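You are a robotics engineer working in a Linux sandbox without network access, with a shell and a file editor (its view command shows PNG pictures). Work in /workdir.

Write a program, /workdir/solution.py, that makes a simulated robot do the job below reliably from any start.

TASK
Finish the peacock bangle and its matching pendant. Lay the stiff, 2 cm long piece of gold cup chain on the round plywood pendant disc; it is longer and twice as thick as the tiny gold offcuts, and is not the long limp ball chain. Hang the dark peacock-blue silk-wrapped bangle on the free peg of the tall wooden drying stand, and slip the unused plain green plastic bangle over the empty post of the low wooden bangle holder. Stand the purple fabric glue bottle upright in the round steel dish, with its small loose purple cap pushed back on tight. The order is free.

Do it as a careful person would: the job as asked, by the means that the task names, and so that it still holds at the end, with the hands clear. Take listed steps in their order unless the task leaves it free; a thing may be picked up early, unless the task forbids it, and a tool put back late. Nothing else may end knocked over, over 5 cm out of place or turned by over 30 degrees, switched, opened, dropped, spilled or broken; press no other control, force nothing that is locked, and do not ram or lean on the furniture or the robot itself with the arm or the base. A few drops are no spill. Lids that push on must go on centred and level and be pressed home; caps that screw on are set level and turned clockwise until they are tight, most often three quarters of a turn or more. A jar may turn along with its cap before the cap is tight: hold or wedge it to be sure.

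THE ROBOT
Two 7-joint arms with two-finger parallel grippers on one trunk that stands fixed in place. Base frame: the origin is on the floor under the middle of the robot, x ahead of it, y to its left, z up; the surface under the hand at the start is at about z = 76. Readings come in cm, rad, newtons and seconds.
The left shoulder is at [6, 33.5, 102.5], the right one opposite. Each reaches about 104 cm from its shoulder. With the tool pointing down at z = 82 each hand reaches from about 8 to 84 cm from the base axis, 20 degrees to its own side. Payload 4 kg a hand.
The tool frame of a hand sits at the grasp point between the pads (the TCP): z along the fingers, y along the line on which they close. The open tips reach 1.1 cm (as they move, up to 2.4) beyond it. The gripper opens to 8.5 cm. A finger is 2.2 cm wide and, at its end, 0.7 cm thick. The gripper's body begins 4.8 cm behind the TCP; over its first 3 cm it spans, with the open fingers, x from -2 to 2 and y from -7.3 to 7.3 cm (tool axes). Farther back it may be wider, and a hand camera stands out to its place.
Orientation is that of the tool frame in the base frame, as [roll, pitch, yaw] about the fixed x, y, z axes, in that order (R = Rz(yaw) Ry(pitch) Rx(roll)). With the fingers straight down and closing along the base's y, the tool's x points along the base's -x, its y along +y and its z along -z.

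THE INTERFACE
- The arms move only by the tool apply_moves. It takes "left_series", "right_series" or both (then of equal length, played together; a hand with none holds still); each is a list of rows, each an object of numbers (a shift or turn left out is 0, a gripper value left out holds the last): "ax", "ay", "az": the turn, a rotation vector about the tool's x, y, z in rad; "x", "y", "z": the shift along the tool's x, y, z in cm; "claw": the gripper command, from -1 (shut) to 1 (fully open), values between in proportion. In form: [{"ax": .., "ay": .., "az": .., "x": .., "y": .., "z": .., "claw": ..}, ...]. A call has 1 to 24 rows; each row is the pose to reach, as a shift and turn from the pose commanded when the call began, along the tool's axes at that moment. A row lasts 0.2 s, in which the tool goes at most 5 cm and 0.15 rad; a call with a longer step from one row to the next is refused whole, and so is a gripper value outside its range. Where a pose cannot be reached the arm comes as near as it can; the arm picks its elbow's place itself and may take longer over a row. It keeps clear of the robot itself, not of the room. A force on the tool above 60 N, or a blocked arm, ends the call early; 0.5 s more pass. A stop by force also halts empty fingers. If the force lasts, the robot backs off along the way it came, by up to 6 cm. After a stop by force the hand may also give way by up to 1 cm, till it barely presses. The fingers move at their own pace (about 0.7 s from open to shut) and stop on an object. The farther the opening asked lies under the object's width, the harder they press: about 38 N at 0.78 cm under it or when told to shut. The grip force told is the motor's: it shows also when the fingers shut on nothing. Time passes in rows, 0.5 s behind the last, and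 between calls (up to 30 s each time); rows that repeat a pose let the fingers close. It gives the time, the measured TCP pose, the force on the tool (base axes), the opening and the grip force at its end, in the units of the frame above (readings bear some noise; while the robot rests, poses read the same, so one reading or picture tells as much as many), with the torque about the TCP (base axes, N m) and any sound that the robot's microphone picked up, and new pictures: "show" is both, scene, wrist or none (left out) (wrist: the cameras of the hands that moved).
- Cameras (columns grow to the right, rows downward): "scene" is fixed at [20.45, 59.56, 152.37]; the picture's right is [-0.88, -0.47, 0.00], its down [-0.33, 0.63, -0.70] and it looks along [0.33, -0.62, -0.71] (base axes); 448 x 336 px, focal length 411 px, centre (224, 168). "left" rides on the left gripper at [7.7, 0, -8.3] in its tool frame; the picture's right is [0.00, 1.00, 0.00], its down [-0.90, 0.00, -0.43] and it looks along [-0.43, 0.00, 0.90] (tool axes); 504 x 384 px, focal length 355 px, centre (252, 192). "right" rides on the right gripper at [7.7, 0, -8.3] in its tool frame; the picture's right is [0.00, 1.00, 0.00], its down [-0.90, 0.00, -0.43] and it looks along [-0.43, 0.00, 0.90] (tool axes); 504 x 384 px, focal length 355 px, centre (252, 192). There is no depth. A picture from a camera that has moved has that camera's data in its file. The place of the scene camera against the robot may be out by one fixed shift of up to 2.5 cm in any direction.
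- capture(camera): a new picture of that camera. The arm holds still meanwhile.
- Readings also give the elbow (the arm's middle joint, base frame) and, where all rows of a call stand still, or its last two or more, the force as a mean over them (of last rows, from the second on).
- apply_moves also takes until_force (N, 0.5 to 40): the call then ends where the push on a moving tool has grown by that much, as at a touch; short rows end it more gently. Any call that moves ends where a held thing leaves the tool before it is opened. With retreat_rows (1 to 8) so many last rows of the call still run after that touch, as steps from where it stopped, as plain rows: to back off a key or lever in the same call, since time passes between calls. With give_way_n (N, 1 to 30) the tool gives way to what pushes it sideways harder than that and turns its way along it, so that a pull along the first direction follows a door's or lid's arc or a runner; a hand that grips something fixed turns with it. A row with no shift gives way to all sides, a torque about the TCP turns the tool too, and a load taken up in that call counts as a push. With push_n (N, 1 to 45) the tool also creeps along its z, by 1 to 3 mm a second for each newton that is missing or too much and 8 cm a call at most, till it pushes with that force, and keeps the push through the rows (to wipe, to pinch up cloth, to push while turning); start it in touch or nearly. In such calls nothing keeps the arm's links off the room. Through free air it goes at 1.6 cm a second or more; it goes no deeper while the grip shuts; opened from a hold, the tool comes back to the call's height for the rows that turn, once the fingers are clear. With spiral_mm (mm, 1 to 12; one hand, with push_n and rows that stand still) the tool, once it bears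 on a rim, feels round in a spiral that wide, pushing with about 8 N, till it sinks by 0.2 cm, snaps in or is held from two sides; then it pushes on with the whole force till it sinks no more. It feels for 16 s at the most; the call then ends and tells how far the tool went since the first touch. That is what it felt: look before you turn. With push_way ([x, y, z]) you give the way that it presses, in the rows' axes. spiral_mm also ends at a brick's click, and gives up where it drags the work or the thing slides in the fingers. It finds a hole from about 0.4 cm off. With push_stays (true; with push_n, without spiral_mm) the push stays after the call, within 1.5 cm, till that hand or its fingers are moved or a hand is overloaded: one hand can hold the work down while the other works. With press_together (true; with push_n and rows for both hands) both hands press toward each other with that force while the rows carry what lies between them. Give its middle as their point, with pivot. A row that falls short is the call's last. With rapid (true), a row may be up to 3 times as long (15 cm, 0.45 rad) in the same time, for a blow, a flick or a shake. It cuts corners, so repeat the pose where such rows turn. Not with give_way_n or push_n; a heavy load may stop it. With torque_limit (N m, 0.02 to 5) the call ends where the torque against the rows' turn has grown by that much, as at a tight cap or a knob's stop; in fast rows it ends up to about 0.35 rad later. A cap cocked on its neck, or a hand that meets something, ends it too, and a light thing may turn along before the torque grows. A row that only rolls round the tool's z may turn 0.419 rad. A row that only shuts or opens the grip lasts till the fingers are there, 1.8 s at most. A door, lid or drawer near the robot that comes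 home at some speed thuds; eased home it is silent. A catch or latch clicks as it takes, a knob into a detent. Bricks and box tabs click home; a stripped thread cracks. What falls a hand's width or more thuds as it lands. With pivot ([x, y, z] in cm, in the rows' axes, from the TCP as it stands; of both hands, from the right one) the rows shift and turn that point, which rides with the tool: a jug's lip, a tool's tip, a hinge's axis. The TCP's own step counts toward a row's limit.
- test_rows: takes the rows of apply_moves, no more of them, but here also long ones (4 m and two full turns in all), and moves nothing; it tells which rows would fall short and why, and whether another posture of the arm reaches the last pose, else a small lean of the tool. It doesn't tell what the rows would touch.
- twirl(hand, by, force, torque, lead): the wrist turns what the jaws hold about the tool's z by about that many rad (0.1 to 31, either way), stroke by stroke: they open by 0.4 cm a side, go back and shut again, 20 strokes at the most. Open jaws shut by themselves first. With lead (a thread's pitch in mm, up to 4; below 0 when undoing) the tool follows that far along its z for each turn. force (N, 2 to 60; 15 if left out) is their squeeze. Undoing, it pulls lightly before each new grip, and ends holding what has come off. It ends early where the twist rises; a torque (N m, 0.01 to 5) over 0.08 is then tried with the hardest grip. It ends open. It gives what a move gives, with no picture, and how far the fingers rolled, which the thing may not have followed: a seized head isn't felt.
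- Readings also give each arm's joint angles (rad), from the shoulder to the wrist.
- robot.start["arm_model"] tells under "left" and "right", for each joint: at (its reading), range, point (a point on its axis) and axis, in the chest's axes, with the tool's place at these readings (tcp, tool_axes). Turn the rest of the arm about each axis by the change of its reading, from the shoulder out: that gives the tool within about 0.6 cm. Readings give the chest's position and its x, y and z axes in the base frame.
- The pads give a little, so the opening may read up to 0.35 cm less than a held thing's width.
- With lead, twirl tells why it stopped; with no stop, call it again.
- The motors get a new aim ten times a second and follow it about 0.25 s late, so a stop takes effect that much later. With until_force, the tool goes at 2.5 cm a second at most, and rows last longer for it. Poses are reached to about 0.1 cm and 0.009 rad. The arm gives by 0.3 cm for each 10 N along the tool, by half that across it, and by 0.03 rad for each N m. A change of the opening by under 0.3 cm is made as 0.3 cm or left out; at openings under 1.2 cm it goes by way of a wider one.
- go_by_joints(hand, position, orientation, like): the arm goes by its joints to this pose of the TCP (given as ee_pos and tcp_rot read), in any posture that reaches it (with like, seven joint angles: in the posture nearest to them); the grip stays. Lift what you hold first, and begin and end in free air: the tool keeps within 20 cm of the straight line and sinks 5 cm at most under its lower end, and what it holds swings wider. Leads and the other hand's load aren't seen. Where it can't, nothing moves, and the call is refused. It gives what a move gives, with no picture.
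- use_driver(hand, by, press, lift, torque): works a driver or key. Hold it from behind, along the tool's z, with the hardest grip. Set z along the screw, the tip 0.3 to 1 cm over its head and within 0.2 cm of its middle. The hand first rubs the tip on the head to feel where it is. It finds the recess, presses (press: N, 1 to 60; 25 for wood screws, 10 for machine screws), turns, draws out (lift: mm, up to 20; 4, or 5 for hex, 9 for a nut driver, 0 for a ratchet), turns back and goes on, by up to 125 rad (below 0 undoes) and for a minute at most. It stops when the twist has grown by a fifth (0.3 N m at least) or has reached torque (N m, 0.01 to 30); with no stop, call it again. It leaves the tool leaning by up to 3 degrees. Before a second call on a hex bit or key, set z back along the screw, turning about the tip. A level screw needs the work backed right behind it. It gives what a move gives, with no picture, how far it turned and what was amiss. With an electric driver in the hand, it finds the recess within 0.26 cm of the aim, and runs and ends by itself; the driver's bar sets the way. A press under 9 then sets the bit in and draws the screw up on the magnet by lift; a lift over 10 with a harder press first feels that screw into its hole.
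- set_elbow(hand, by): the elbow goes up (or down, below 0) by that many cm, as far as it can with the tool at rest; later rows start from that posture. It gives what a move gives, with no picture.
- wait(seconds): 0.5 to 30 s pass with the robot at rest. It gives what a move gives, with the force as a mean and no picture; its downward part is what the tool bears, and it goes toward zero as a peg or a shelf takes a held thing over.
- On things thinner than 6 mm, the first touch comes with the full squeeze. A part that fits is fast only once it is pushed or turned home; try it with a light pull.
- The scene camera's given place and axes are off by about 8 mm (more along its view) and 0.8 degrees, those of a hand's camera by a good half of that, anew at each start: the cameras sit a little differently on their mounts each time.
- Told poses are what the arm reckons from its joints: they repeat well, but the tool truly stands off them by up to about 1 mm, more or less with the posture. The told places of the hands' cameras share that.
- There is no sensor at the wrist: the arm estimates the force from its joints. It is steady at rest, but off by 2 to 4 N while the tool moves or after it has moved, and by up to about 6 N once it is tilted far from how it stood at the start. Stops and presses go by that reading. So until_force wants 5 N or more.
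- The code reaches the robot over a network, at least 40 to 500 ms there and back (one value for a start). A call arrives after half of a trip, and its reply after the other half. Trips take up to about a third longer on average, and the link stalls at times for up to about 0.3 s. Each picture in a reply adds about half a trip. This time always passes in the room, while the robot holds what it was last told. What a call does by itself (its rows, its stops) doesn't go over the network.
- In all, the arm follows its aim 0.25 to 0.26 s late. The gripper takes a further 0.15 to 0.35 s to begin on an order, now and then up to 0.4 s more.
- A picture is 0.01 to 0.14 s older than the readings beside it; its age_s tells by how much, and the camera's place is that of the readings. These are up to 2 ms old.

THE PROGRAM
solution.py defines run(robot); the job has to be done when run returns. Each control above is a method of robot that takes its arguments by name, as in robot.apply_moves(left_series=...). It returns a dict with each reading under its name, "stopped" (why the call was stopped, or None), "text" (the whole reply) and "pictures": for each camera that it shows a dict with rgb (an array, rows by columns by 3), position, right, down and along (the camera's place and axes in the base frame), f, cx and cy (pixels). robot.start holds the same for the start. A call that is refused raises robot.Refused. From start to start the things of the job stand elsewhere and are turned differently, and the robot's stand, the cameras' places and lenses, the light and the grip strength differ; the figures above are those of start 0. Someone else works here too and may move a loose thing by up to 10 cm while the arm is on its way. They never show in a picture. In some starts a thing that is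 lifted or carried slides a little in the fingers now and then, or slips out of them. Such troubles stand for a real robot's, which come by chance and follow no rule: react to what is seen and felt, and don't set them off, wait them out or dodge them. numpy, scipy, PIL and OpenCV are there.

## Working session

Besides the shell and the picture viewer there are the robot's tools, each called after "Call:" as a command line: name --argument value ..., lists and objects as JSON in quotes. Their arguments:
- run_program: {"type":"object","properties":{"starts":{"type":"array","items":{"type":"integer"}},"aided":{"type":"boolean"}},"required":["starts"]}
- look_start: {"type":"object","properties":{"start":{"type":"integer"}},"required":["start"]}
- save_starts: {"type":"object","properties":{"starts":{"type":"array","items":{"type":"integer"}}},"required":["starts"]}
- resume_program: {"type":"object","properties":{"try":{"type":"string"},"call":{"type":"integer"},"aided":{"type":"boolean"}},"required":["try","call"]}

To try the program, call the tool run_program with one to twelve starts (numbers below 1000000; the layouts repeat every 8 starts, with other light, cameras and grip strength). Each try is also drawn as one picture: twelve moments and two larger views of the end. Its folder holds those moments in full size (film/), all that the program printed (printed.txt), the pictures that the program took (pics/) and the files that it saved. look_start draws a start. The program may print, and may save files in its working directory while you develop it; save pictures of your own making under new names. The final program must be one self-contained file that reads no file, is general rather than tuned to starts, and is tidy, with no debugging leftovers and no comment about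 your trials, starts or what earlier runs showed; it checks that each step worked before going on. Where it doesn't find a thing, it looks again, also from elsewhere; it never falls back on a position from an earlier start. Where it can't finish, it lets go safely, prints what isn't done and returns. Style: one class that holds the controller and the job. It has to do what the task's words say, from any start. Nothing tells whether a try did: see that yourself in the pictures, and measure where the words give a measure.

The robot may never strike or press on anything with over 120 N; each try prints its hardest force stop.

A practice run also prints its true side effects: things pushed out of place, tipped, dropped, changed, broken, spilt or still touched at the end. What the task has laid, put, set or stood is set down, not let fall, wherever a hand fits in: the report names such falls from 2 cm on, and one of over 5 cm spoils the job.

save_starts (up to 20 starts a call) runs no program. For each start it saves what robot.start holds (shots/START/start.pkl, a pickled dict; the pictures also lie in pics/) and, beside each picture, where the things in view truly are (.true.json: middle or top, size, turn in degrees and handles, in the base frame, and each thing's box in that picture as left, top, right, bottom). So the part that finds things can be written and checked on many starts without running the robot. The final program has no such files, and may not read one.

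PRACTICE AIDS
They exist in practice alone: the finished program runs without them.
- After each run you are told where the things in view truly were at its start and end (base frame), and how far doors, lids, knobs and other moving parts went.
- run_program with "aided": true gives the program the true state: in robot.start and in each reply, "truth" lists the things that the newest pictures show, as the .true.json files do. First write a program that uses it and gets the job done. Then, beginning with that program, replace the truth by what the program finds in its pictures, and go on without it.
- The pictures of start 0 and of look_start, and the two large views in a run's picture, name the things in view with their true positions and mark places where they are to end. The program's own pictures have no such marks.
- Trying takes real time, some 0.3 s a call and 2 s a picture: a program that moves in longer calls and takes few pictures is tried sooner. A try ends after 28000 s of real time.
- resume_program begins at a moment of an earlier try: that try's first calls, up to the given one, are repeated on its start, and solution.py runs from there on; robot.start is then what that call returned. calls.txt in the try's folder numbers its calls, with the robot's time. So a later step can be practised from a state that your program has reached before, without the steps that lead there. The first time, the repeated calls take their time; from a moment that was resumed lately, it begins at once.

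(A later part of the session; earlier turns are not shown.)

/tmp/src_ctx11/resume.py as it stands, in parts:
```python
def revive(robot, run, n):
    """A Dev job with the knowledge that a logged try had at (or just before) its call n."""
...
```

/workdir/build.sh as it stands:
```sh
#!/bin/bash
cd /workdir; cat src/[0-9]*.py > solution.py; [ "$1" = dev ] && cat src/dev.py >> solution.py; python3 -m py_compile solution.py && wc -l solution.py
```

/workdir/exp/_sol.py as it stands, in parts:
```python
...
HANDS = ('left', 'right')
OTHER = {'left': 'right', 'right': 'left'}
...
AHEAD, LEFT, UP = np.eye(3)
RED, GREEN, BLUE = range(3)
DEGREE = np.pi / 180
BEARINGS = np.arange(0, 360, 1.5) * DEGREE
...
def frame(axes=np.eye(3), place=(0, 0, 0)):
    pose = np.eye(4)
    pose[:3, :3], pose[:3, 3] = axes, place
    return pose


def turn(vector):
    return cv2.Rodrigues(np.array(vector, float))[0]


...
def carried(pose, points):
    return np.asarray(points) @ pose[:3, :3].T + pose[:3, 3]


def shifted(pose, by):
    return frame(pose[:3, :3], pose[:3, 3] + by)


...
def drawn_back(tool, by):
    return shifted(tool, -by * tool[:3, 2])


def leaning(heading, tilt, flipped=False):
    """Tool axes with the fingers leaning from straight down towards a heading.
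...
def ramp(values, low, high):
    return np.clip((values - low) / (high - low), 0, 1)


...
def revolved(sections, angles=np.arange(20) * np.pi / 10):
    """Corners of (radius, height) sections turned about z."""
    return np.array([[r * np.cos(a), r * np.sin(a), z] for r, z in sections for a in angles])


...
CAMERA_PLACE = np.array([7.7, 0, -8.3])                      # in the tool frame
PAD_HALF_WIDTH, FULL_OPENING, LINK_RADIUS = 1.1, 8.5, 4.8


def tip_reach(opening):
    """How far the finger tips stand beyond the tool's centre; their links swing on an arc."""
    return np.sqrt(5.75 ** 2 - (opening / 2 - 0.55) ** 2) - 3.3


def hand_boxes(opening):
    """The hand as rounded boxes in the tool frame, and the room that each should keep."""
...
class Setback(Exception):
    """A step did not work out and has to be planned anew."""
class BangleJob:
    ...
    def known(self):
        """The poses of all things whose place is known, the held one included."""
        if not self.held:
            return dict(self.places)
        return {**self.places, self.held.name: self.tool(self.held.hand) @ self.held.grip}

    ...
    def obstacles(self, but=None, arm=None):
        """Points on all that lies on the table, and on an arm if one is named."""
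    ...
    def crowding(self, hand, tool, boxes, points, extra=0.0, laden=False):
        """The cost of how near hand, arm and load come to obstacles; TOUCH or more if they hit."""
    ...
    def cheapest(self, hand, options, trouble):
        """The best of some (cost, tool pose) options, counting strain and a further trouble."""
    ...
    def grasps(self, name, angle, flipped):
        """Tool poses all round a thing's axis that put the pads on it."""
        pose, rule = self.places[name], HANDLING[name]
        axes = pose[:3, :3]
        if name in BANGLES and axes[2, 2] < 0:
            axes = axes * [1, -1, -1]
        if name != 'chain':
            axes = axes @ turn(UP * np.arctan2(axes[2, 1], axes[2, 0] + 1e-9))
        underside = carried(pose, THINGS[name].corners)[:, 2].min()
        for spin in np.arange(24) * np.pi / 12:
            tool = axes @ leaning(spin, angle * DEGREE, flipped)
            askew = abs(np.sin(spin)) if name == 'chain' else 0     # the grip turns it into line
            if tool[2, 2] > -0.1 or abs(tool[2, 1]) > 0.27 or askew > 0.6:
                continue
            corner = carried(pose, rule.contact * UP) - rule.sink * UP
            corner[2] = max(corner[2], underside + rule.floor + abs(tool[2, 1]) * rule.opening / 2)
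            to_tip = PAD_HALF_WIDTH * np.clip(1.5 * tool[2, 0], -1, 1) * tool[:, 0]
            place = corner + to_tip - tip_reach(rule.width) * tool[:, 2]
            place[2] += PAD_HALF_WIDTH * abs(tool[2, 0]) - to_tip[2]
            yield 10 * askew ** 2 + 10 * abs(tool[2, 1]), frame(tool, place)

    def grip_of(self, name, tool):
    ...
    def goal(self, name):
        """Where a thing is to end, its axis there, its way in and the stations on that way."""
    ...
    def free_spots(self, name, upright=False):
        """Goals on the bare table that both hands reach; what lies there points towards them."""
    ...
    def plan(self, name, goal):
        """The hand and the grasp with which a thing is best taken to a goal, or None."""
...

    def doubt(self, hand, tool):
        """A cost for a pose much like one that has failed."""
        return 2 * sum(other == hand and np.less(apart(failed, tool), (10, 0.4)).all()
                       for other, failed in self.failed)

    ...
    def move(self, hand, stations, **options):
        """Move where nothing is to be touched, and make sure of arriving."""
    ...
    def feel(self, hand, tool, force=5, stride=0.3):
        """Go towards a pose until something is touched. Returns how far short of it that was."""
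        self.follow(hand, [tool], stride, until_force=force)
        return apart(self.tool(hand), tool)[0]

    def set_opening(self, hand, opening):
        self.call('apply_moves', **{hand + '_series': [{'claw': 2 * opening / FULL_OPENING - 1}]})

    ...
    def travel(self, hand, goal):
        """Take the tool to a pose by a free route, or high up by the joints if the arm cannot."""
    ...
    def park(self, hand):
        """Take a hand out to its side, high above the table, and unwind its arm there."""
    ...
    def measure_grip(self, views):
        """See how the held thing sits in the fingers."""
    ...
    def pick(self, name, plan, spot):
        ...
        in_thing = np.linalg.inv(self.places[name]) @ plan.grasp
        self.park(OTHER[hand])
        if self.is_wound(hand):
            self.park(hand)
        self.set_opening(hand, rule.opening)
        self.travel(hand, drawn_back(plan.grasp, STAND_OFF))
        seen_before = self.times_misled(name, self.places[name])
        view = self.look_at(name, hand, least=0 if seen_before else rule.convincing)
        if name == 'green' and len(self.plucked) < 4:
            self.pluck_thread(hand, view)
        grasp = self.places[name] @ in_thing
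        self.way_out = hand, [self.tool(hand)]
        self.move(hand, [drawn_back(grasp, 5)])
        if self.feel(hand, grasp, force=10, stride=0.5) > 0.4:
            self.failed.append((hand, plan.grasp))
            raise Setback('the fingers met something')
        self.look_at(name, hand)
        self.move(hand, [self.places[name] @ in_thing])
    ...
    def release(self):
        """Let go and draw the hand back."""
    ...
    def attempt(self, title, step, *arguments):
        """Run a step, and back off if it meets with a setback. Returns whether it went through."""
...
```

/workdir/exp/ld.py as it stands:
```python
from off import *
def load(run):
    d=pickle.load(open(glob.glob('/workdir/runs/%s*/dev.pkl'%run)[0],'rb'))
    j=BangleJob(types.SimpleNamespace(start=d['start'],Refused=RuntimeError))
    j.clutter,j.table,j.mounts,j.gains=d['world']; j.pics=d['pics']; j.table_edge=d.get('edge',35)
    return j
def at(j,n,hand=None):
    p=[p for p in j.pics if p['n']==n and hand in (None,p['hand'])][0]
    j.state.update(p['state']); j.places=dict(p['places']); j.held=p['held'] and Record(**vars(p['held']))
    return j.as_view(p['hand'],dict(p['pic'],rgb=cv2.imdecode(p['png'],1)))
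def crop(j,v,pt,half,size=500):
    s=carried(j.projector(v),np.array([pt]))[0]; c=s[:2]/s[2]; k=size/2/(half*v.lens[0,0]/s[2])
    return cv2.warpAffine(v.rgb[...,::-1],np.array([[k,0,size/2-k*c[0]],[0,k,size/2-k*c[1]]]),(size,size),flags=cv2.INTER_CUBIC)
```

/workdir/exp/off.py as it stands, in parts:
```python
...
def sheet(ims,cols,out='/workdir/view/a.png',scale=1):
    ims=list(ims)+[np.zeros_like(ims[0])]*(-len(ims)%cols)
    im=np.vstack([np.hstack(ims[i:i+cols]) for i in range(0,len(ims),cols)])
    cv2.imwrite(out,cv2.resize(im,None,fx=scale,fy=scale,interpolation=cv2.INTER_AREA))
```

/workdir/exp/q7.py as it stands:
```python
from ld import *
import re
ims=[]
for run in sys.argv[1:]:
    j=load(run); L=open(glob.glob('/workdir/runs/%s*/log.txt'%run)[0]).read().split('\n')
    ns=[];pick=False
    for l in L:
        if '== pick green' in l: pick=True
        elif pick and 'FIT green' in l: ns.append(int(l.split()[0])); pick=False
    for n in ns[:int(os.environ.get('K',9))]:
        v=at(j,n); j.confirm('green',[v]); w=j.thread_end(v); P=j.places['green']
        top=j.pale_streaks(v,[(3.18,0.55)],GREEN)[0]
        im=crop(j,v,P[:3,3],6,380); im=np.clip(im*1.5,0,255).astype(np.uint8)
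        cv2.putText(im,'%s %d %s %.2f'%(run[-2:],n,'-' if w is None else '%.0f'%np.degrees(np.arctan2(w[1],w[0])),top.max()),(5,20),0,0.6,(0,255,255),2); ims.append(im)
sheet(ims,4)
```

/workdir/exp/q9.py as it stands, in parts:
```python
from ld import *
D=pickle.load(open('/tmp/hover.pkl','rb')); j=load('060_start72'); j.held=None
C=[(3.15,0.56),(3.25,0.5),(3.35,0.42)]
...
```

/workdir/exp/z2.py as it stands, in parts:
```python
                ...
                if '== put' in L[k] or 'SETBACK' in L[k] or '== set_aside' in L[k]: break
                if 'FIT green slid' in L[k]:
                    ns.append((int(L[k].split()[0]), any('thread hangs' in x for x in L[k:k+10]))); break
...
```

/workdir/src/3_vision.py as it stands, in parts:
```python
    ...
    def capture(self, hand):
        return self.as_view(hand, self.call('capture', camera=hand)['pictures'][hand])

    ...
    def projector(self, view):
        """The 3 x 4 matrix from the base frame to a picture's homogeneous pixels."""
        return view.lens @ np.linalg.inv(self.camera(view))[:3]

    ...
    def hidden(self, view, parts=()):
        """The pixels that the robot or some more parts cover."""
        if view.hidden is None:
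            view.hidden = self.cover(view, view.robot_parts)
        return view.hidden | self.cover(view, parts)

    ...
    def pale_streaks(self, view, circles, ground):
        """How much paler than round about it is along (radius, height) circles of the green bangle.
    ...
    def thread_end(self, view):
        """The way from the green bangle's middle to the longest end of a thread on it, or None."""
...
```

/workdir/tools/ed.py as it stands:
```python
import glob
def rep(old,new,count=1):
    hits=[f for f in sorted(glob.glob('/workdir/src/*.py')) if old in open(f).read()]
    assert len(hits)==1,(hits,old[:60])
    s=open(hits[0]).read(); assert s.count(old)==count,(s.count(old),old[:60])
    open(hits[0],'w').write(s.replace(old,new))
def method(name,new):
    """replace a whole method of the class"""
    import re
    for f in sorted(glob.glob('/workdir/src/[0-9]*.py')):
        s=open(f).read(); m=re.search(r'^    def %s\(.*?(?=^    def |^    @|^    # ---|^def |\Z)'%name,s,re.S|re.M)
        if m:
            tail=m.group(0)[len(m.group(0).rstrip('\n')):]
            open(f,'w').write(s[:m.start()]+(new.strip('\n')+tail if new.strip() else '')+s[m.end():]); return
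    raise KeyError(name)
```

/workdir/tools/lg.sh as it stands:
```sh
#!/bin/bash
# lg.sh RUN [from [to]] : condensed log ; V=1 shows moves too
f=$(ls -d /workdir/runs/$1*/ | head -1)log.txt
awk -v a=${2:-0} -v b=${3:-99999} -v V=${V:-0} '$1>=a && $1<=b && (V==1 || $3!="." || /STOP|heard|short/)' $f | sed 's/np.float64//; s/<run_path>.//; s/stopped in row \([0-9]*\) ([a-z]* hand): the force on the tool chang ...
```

```bash
cd /workdir/exp; python3 q7.py 066_start{80,84,79} ; cd ..; V=1 W=150 tools/lg.sh 066_start80 259 270;  V=1 W=150 tools/lg.sh 066_start84 248 258; V=1 W=150 tools/lg.sh 066_start79 237 247
```

```text
259 494 FIT green [73.55 -10.3 76.55] ax [0. 0. 1.] d [-0. 0.05 0.] 0deg m0.94 v1.00 c0.00
259 494 == pluck_thread right
260 496 . r 1 [68.43 -11.7 85.46] hd15 t35 w2.56 g0.1 F [1 -1 -1] q [0.4 0.7 0. 1.7 0.4 0.1 -0.5] e134 
262 500 . r 17 [69.67 -7.47 85.39] hd-98 t0 w2.56 g0.0 F [1 0 2] q [0.4 1.1 -0.1 0.6 0.1 1.4 -1.] e121 
263 502 . r 3 [69.81 -7.57 82.58] hd25 t0 w2.56 g0.0 F [2 -1 0] q [0.4 1.1 -0.1 0.7 0.1 1.3 -1.] e121 
264 506 . r 16 {'until_force': 5} [69.71 -7.54 78.53] hd25 t0 w2.56 g0.1 F [1 0 1] q [0.4 1.2 -0.1 0.7 0.1 1.3 -1.] e119 
265 507 . r 1 [69.71 -7.55 78.54] hd131 t0 w0.00 g20.6 F [1 0 0] q [0.4 1.2 -0.1 0.7 0.1 1.3 -1.] e119 
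266 510 . r 10 [67.71 -6.02 78.8] hd-95 t0 w0.00 g20.6 F [1 -1 1] q [0.4 1.1 -0.1 0.8 0.1 1.2 -1.1] e121 
267 512 . r 1 [67.72 -6.02 78.82] hd-95 t0 w2.48 g0.0 F [1 -1 1] q [0.4 1.1 -0.1 0.8 0.1 1.2 -1.1] e121 
267 512 SETBACK green bangle a thread had to be laid aside first
269 515 . r 6 [68.91 -6.99 84.65] hd25 t0 w2.48 g0.1 F [2 -2 0] q [0.4 1.1 -0.1 0.7 0. 1.4 -1.] e122 
269 515 PLAN green ('right', (0.7))
269 515 == pick green
270 524 . r 1 [68.91 -6.99 84.63] hd25 t0 w8.32 g0.0 F [2 -2 0] q [0.4 1.1 -0.1 0.7 0. 1.4 -1.] e122 
248 482 FIT green [68.57 -5.38 76.62] ax [0. 0. 1.] d [-0.02 0. 0.] 0deg m0.90 v1.00 c0.00
248 482 == pluck_thread right
249 484 . r 1 [65.02 -7.53 86.16] hd31 t27 w2.52 g0.0 F [1 -1 1] q [0.5 0.7 0.2 1.6 -0.4 0.4 0.5] e135 
251 489 . r 18 [64.79 -2.52 86.08] hd-20 t0 w2.52 g0.1 F [0 -1 0] q [0.7 1. 0.6 0.8 -0.5 1.4 -0.9] e123 
252 490 . r 3 [64.89 -2.54 82.68] hd125 t0 w2.52 g0.1 F [0 -1 -1] q [0.7 1.1 0.6 0.9 -0.5 1.3 -0.9] e122 
253 494 . r 16 {'until_force': 5} [64.83 -2.52 78.62] hd-80 t0 w2.52 g0.1 F [0 0 0] q [0.7 1.1 0.6 0.9 -0.6 1.2 -0.9] e120 
254 495 . r 1 [64.83 -2.51 78.64] hd-80 t0 w0.00 g17.0 F [0 0 0] q [0.7 1.1 0.6 0.9 -0.6 1.2 -0.9] e120 
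255 498 . r 10 [62.82 -0.96 78.83] hd114 t0 w0.00 g16.9 F [1 -2 1] q [0.7 1.1 0.6 1. -0.6 1.2 -0.9] e121 
256 500 . r 1 [62.82 -0.95 78.84] hd114 t0 w2.49 g0.1 F [1 -2 1] q [0.7 1.1 0.6 1. -0.6 1.2 -0.9] e121 
256 500 SETBACK green bangle a thread had to be laid aside first
258 504 . r 6 [64.12 -1.98 84.7] hd-32 t0 w2.49 g0.0 F [1 -2 0] q [0.7 1.1 0.6 0.9 -0.5 1.3 -0.9] e123 
258 504 PLAN green ('right', (0.7))
258 504 == pick green
237 412 FIT green [68.5 -5.34 76.61] ax [0. 0. 1.] d [0. 0. 0.] 0deg m0.92 v1.00 c0.00
237 412 == pluck_thread right
238 414 . r 1 [63.85 -7.99 85.55] hd30 t35 w2.51 g0.1 F [1 -1 0] q [0.2 0.7 -0.2 1.8 0.2 0.1 -0.] e135 
240 418 . r 19 [64.73 -2.57 85.56] hd-48 t0 w2.51 g0.0 F [-1 0 -2] q [0.5 1. 0.1 0.8 -0.1 1.3 -1.1] e125 
241 420 . r 3 [64.66 -2.57 82.6] hd-52 t0 w2.51 g0.1 F [0 1 -1] q [0.5 1. 0.1 0.9 -0.1 1.2 -1.] e124 
242 423 . r 16 {'until_force': 5} [64.75 -2.56 78.66] hd-52 t0 w2.51 g0.0 F [1 1 0] q [0.5 1.1 0.1 0.9 -0.1 1.2 -1.] e122 
243 425 . r 1 [64.75 -2.56 78.67] hd-52 t0 w0.00 g25.2 F [1 1 0] q [0.5 1.1 0.1 0.9 -0.1 1.2 -1.] e122 
244 427 . r 10 [62.67 -1.1 78.78] hd104 t1 w0.00 g25.2 F [0 1 1] q [0.6 1.1 0.1 1. -0.1 1.1 -1.1] e123 
245 429 . r 1 [62.67 -1.1 78.78] hd104 t1 w2.48 g0.1 F [0 1 1] q [0.6 1.1 0.1 1. -0.1 1.1 -1.1] e123 
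245 429 SETBACK green bangle a thread had to be laid aside first
247 432 . r 7 [63.83 -1.95 84.67] hd-24 t0 w2.48 g0.0 F [0 1 -2] q [0.5 1. 0.1 0.9 -0.1 1.3 -1.1] e125 
247 432 PLAN green ('right', (0.7))
247 432 == pick green
```

View /workdir/view/a.png

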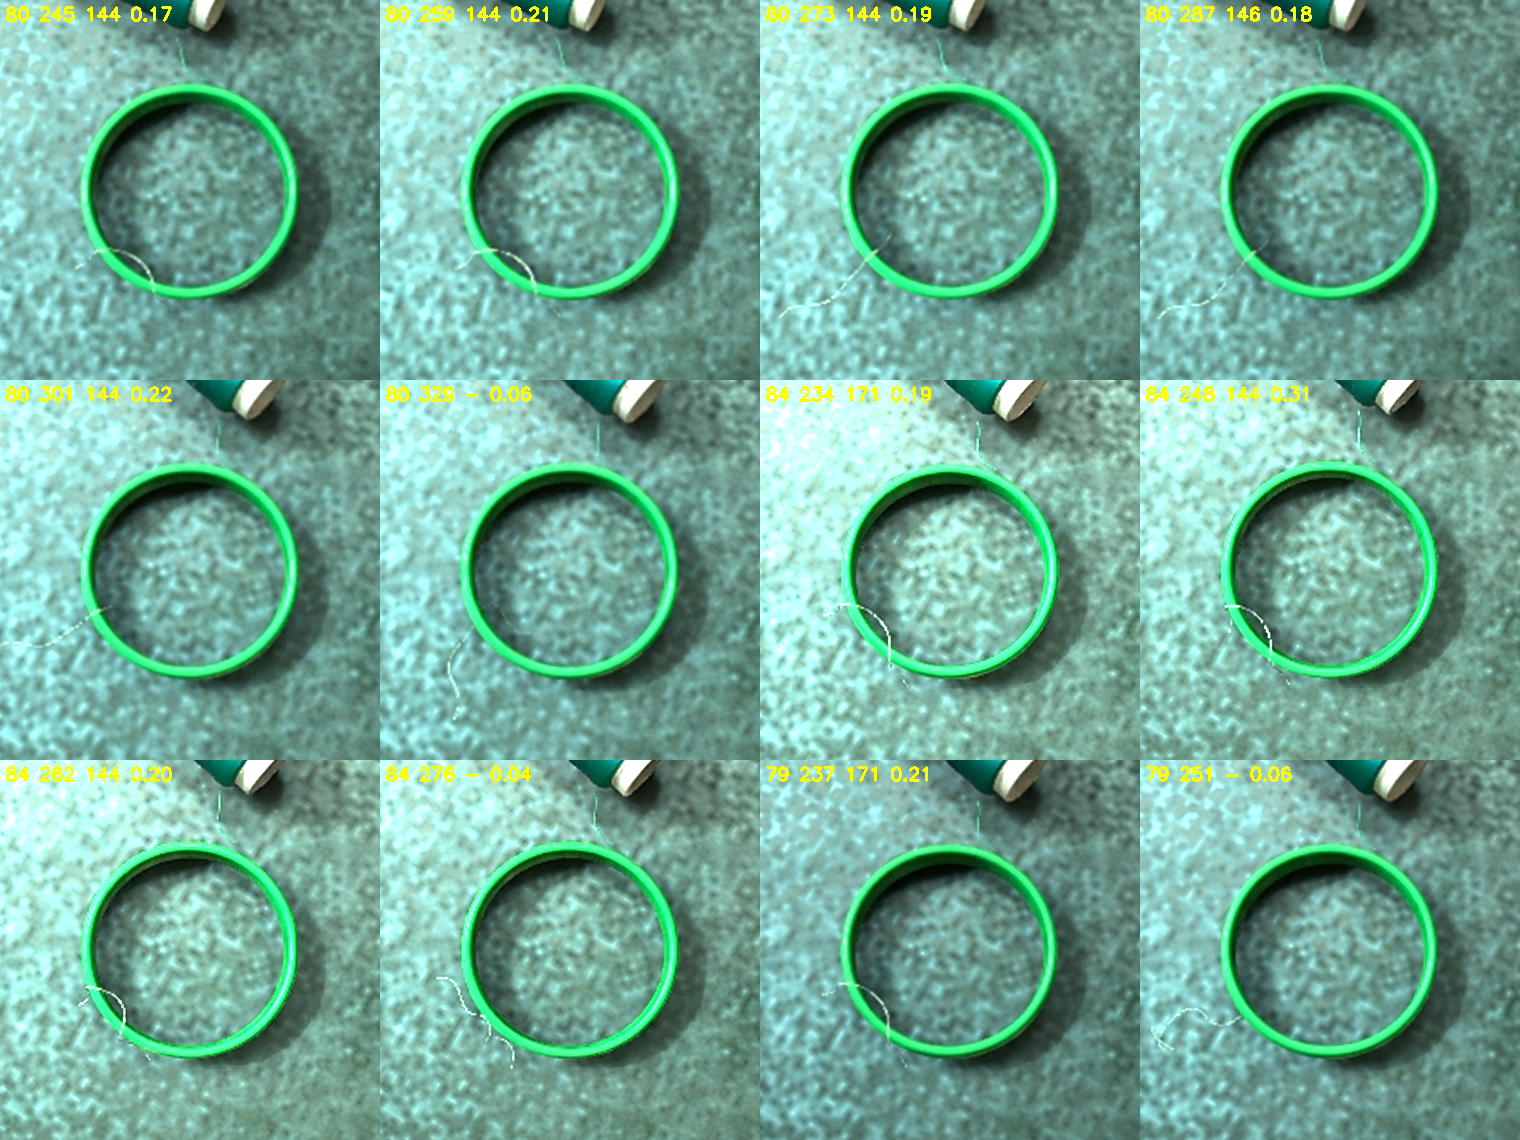

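```bash
cd /workdir/exp; grep -l wisp ../shots/*/pics/*.true.json 2>/dev/null | head -3; cat > q10.py <<'E'
from ld import *
H=[]
for path in sorted(glob.glob('/workdir/runs/0[4-6]*/dev.pkl')):
    run=path.split('/')[-2]; L=open(path.replace('dev.pkl','log.txt')).read().split('\n')
    if not L[0].strip().endswith('survey'): continue
    ns=[];st=0
    for l in L:
        if '== pick green' in l: st=1
        elif st==1 and '== lift' in l: st=2
        elif st==2 and 'FIT green slid' in l: ns.append(int(l.split()[0])); st=0
        elif '== put' in l or '== pick' in l: st=0
    if not ns: continue
    j=load(run)
    for r,n in enumerate(ns):
        v=at(j,n); j.measure_grip([v]); P=j.known()['green']; j.hidden(v); v.cues=None
        H.append((run,r,n,v,P,j.mounts))
pickle.dump(H,open('/tmp/inhand.pkl','wb')); print(len(H))
E
python3 q10.py; cat > q11.py <<'E'
from ld import *
H=pickle.load(open('/tmp/inhand.pkl','rb')); j=load('060_start72'); j.held=None; ims=[]; rest=[]
for run,r,n,v,P,m in H:
    j.mounts=m; j.places={'green':P}
    old=j.pale_streaks(v,[(3.18,h) for h in (0.4,0.2,0,-0.2,-0.35)],GREEN).max(0)
    top=np.median(maximum_filter1d(j.pale_streaks(v,np.linspace((3.15,0.56),(3.35,0.42),3),BLUE),5,mode='wrap'),axis=0)
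    if old.max()>0.15 or top.max()>0.11:
        f=top if top.max()>0.11 else old
        pt=carried(P,revolved([(3.2,0.3)],BEARINGS))[f.argmax()]
        im=crop(j,v,pt,2.6,250); im=np.clip(im*1.4,0,255).astype(np.uint8)
        cv2.putText(im,'%s/%d o%.2f n%.2f'%(run[-2:],r,old.max(),top.max()),(3,16),0,0.55,(0,255,255),2); ims.append(im)
    else: rest.append((old.max(),top.max()))
print(len(ims),len(rest),np.percentile(rest,[50,90,100],axis=0)); sheet(ims,6)
E
python3 q11.py
```

```text
56
20 36 [[0.08 0.07]
 [0.1  0.09]
 [0.13 0.11]]
```

View /workdir/view/a.png

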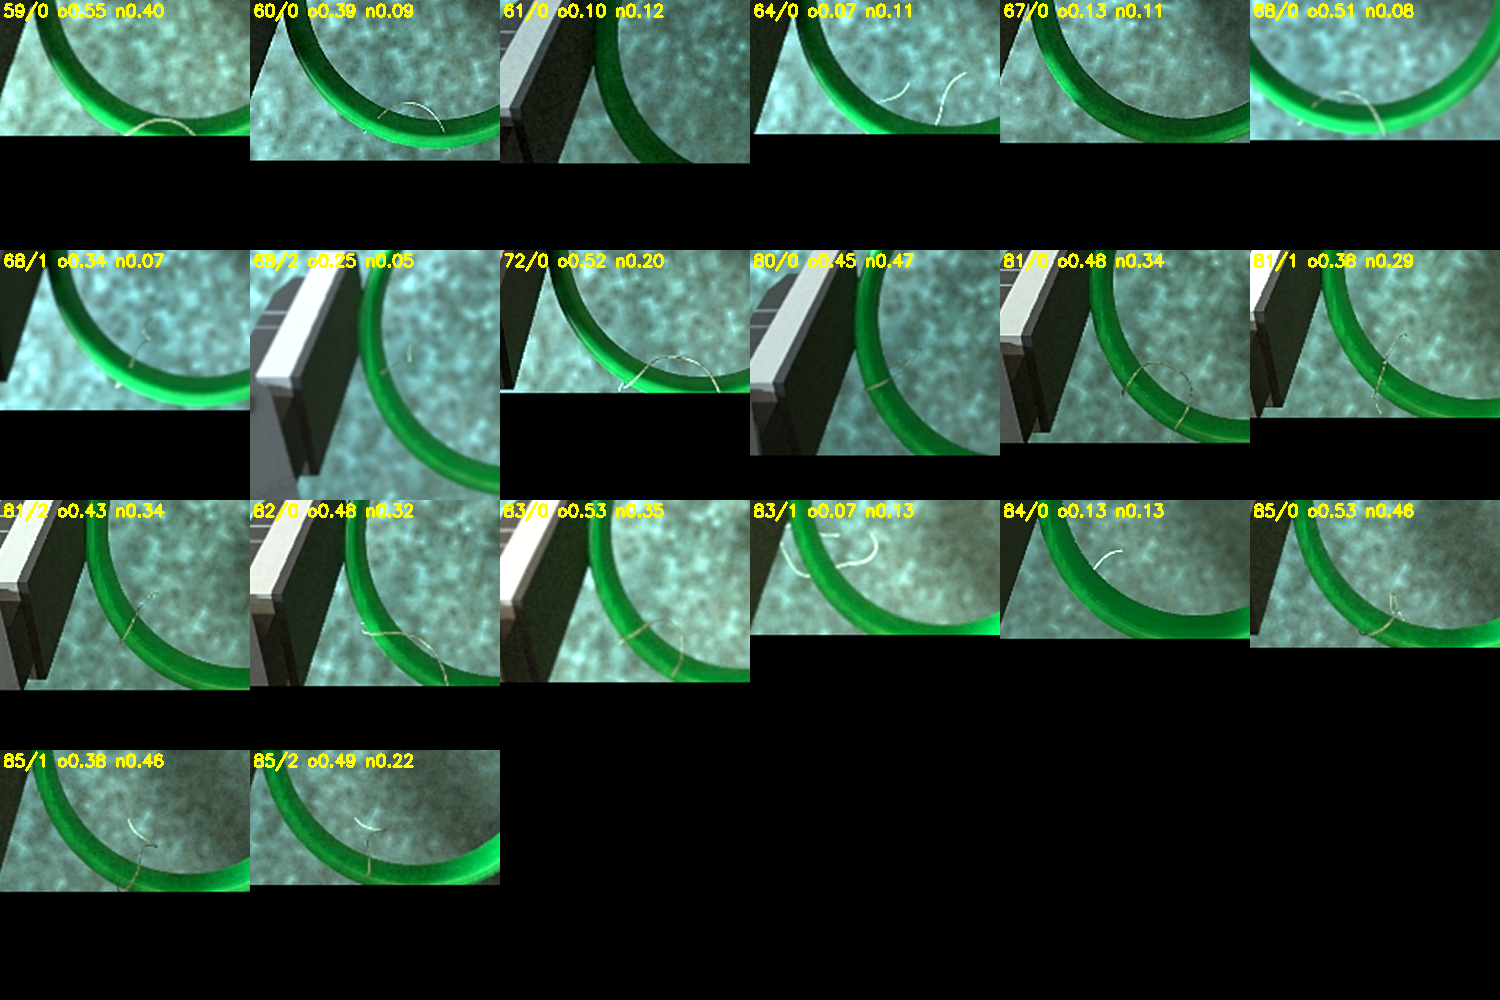

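```bash
cd /workdir; cat src/resume.py; python3 - <<'E'
import sys; sys.path.insert(0,'tools')
from ed import *
rep('''    def doubt(self, hand, tool):
''','''    def pinch(self, hand, out):
        """The most upright tool pose with the finger tips on the table beside the green bangle."""
        middle = self.places['green'][:3, 3]
        upright = [leaning(np.arctan2(-out[1], -out[0]), 0, flipped) for flipped in (False, True)]
        lean = np.cross(middle - self.arms[hand].shoulder, UP)
        points, boxes, options = self.obstacles(but='green'), hand_boxes(PINCH_OPENING), []
        for axes, tilt in itertools.product(upright, np.arange(0, 25, 3)):
            axes = turn(tilt * DEGREE * lean / np.linalg.norm(lean)) @ axes
            tips = middle + (3.6 + PAD_HALF_WIDTH) * out
            tips[2] = self.table + 0.15 + abs(axes[2, :2]) @ [PAD_HALF_WIDTH, PINCH_OPENING / 2]
            options.append((tilt / 8, frame(axes, tips - tip_reach(0) * axes[:, 2])))
        return self.cheapest(hand, options, lambda tool: self.crowding(hand, tool, boxes, points))

    def doubt(self, hand, tool):
''')
rep('''PAD_HALF_WIDTH, FULL_OPENING, LINK_RADIUS = 1.1, 8.5, 4.8
''','''PAD_HALF_WIDTH, LINK_RADIUS = 1.1, 4.8
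FULL_OPENING, PINCH_OPENING = 8.5, 2.5
''')
method('pluck_thread','''
    def pluck_thread(self, view):
        """If a thread lies across the green bangle, pinch its end and lay it just clear of it."""
        out = self.thread_end(view)
        if out is None:
            return
        pinches = {hand: self.pinch(hand, out) for hand in HANDS}
        hand = min(HANDS, key=lambda h: pinches[h].cost + 0.5 * (h != view.hand))
        tool = pinches[hand].tool
        if tool is None:
            return
        self.plucked.append(out)
        self.park(OTHER[hand])
        self.set_opening(hand, PINCH_OPENING)
        self.travel(hand, shifted(tool, 4 * UP))
        self.way_out = hand, [shifted(tool, 6 * UP + 2 * out)]
        self.feel(hand, tool)
        self.set_opening(hand, 0)
        self.move(hand, [shifted(tool, up * UP + far * out)
                         for up, far in ((1.8, 0.5), (1.8, 3.5), (0.2, 3.5))], stride=0.7)
        self.set_opening(hand, PINCH_OPENING)
        bearings = np.arctan2(out[1], out[0]) + np.linspace(-0.6, 0.6, 7)
        self.clutter = np.concatenate(
            [self.clutter, self.places['green'][:3, 3] + revolved([(4.4, 0)], bearings)])
        raise Setback('a thread had to be laid aside first')
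''')
rep("self.pluck_thread(hand, view)","self.pluck_thread(view)")
rep("len(self.plucked) < 4","len(self.plucked) < 5")
E
cat > exp/q12.py <<'E'
from ld import *
for s in range(78,86):
    run='066_start%d'%s; j=load(run); n=[p['n'] for p in j.pics if p['held'] and p['held'].name=='green'][0]
    n=[p['n'] for p in j.pics if p['n']<n and not p['held']][-2]; v=at(j,n)
    for a in (143,171):
        out=turn(UP*a*DEGREE)[:,0]
        print(s,a,[(h[0],round(float(p.cost),1),p.tool is not None and round(np.degrees(np.arccos(min(1,-p.tool[2,2]))))) for h in HANDS for p in [j.pinch(h,out)]],end=' ')
    mid=j.places['green'][:3,3]; j.clutter=np.concatenate([j.clutter,mid+revolved([(4.4,0)],143*DEGREE+np.linspace(-.6,.6,7))])
    p=j.plan('green',j.goal('green')); z=p.grasp[:3,2]; print(p.hand,round(p.cost,1),np.degrees([np.arctan2(z[1],z[0]),np.arccos(-z[2])]).round())
E
cd exp; python3 q12.py
```

```text
def revive(robot, run, n):
    """A Dev job with the knowledge that a logged try had at (or just before) its call n."""
    np.set_printoptions(precision=2, suppress=True, linewidth=200)
    import glob
    d = pickle.load(open(glob.glob('/workdir/runs/%s*/dev.pkl' % run)[0], 'rb'))
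    now = dict(robot.start)

    class R:
        start = d['start']
        def __getattr__(s, k): return getattr(robot, k)
    j = Dev(R()); j.clutter, j.table, j.mounts, j.gains = d['world']
    p = [p for p in d['pics'] if p['n'] <= n][-1]
    j.state.update(p['state']); j.state.update(now); j.places = dict(p['places']); j.held = p['held']; j.calibrated = True; j.table_edge = d.get('edge', 35); j.n = n
    return j


def finish(j):
    pickle.dump(dict(pics=j.pics, start=j.robot.start, world=(j.clutter, j.table, j.mounts, j.gains), edge=j.table_edge), open('dev.pkl', 'wb'))
78 143 [('l', 2.6, 18), ('r', 1.2, 9)] 78 171 [('l', 2.7, 21), ('r', 0.8, 6)] right 0.8 [ 0. 35.]
79 143 [('l', 12.9, 12), ('r', 11.4, 9)] 79 171 [('l', 2.6, 9), ('r', 1.6, 9)] right 0.8 [ 0. 35.]
80 143 [('l', 13.6, 18), ('r', 11.4, 9)] 80 171 [('l', 3.0, 15), ('r', 1.7, 6)] right 0.8 [ 0. 35.]
81 143 [('l', 2.1, 6), ('r', 11.3, 9)] 81 171 [('l', 4.6, 18), ('r', 11.4, 9)] right 0.8 [ 0. 35.]
82 143 [('l', 2.1, 15), ('r', 1.7, 12)] 82 171 [('l', 2.1, 15), ('r', 1.3, 9)] right 0.8 [ 0. 35.]
83 143 [('l', 1.1, 9), ('r', 0.7, 3)] 83 171 [('l', 1.2, 9), ('r', 0.3, 0)] right 0.8 [ 0. 35.]
84 143 [('l', 13.5, 18), ('r', 11.5, 9)] 84 171 [('l', 12.0, 9), ('r', 4.5, 24)] right 0.8 [ 0. 35.]
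85 143 [('l', 1.6, 12), ('r', 2.1, 15)] 85 171 [('l', 1.6, 12), ('r', 1.7, 12)] right 0.8 [ 0. 35.]
```

```bash
cd /workdir; python3 - <<'E'
import sys; sys.path.insert(0,'tools')
from ed import *
rep('''        bearings = np.arctan2(out[1], out[0]) + np.linspace(-0.6, 0.6, 7)
        self.clutter = np.concatenate(
            [self.clutter, self.places['green'][:3, 3] + revolved([(4.4, 0)], bearings)])
''','')
rep('''            yield 10 * askew ** 2 + 10 * abs(tool[2, 1]), frame(tool, place)
''','''            cost = 10 * askew ** 2 + 10 * abs(tool[2, 1])
            if name == 'green':                              # the fingers keep off plucked threads
                cost += sum(3 * ramp(abs(tool[:, 1] @ out), 0.4, 0.9) for out in self.plucked)
            yield cost, frame(tool, place)
''')
E
cat > exp/x18.py <<'E'


def run(robot):
    import glob
    for path in sorted(glob.glob('/workdir/runs/06[06]_*/dev.pkl')):
        s = pickle.load(open(path, 'rb'))['start']
        if np.allclose(s['pictures']['left']['position'], robot.start['pictures']['left']['position'], atol=0.02) and abs(s['pictures']['left']['f'] - robot.start['pictures']['left']['f']) < 0.01: break
    else: raise SystemExit('unknown start')
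    RUN = path.split('/')[-2]; d = pickle.load(open(path, 'rb'))
    n = [p['n'] for p in d['pics'] if 'bottle' in p['places']][0]
    j = revive(robot, RUN, n); j.n = 0; j.capped = True
    j.clutter = j.clutter[abs(j.clutter[:, 2] - j.table - 0.2) > 1e-3]
    FORCE = VARIANT.get(int(RUN[-2:]))
    ims = []
    def snap(v, tag):
        s = carried(j.projector(v), np.array([c0]))[0]; p = s[:2] / s[2]; k = 125 / (6.5 * v.lens[0, 0] / s[2])
        im = cv2.warpAffine(v.rgb[..., ::-1], np.array([[k, 0, 125 - k * p[0]], [0, k, 125 - k * p[1]]]), (250, 250), flags=cv2.INTER_AREA)
        im = np.clip(im * 1.5, 0, 255).astype(np.uint8); cv2.putText(im, RUN[-2:] + ' ' + tag, (3, 16), 0, 0.55, (0, 255, 255), 2); ims.append(im)
    c0 = j.places['green'][:3, 3] + 3.4 * turn(UP * 157 * DEGREE)[:, 0]
    true_end = j.thread_end
    def thread_end(v):
        w = true_end(v)
        if FORCE and not j.plucked and w is not None: w = turn(UP * FORCE * DEGREE)[:, 0]
        snap(v, '-' if w is None else '%.0f' % np.degrees(np.arctan2(w[1], w[0]))); return w
    j.thread_end = thread_end
    try:
        plan = j.plan('bottle', j.free_spots('bottle', upright=True)[0]); h = plan.hand
        j.park(OTHER[h]); j.set_opening(h, 6); j.travel(h, drawn_back(plan.grasp, 5)); j.move(h, [plan.grasp]); j.set_opening(h, 0)
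        T = j.tool(h); by = np.array([0, 7, 0])
        j.move(h, [shifted(T, 0.5 * UP), shifted(T, by + 0.5 * UP), shifted(T, by + 0.1 * UP)]); j.set_opening(h, 6); j.move(h, [drawn_back(j.tool(h), 9)])
        j.places['bottle'] = shifted(j.places['bottle'], by)
        for _ in range(8):
            if not j.held:
                j.attempt('find', j.find, 'green'); j.attempt('green', j.take, 'green')
        h = j.held.hand; T = j.tool(h)
        j.move(h, [shifted(T, [6, -8, 3])]); j.move(h, [shifted(T, [6, -8, -2.7])]); j.release()
        j.move(h, [shifted(drawn_back(T, 9), -3 * UP)]); snap(j.capture(h), 'end')
    finally:
        ims += [np.zeros_like(ims[0])] * (6 - len(ims))
        cv2.imwrite('/workdir/view/p%s.png' % RUN[-2:], np.hstack(ims[:5] + ims[-1:] if len(ims) > 6 else ims))
E
cat tools/xv.sh; tools/xv.sh x18 "{78:143,79:171,80:143,81:171,82:143,83:171,84:143,85:143}"
```

```text
#!/bin/bash
cd /workdir; ./build.sh dev >/dev/null; echo "VARIANT = $2" >> solution.py; cat src/resume.py exp/$1.py >> solution.py
```

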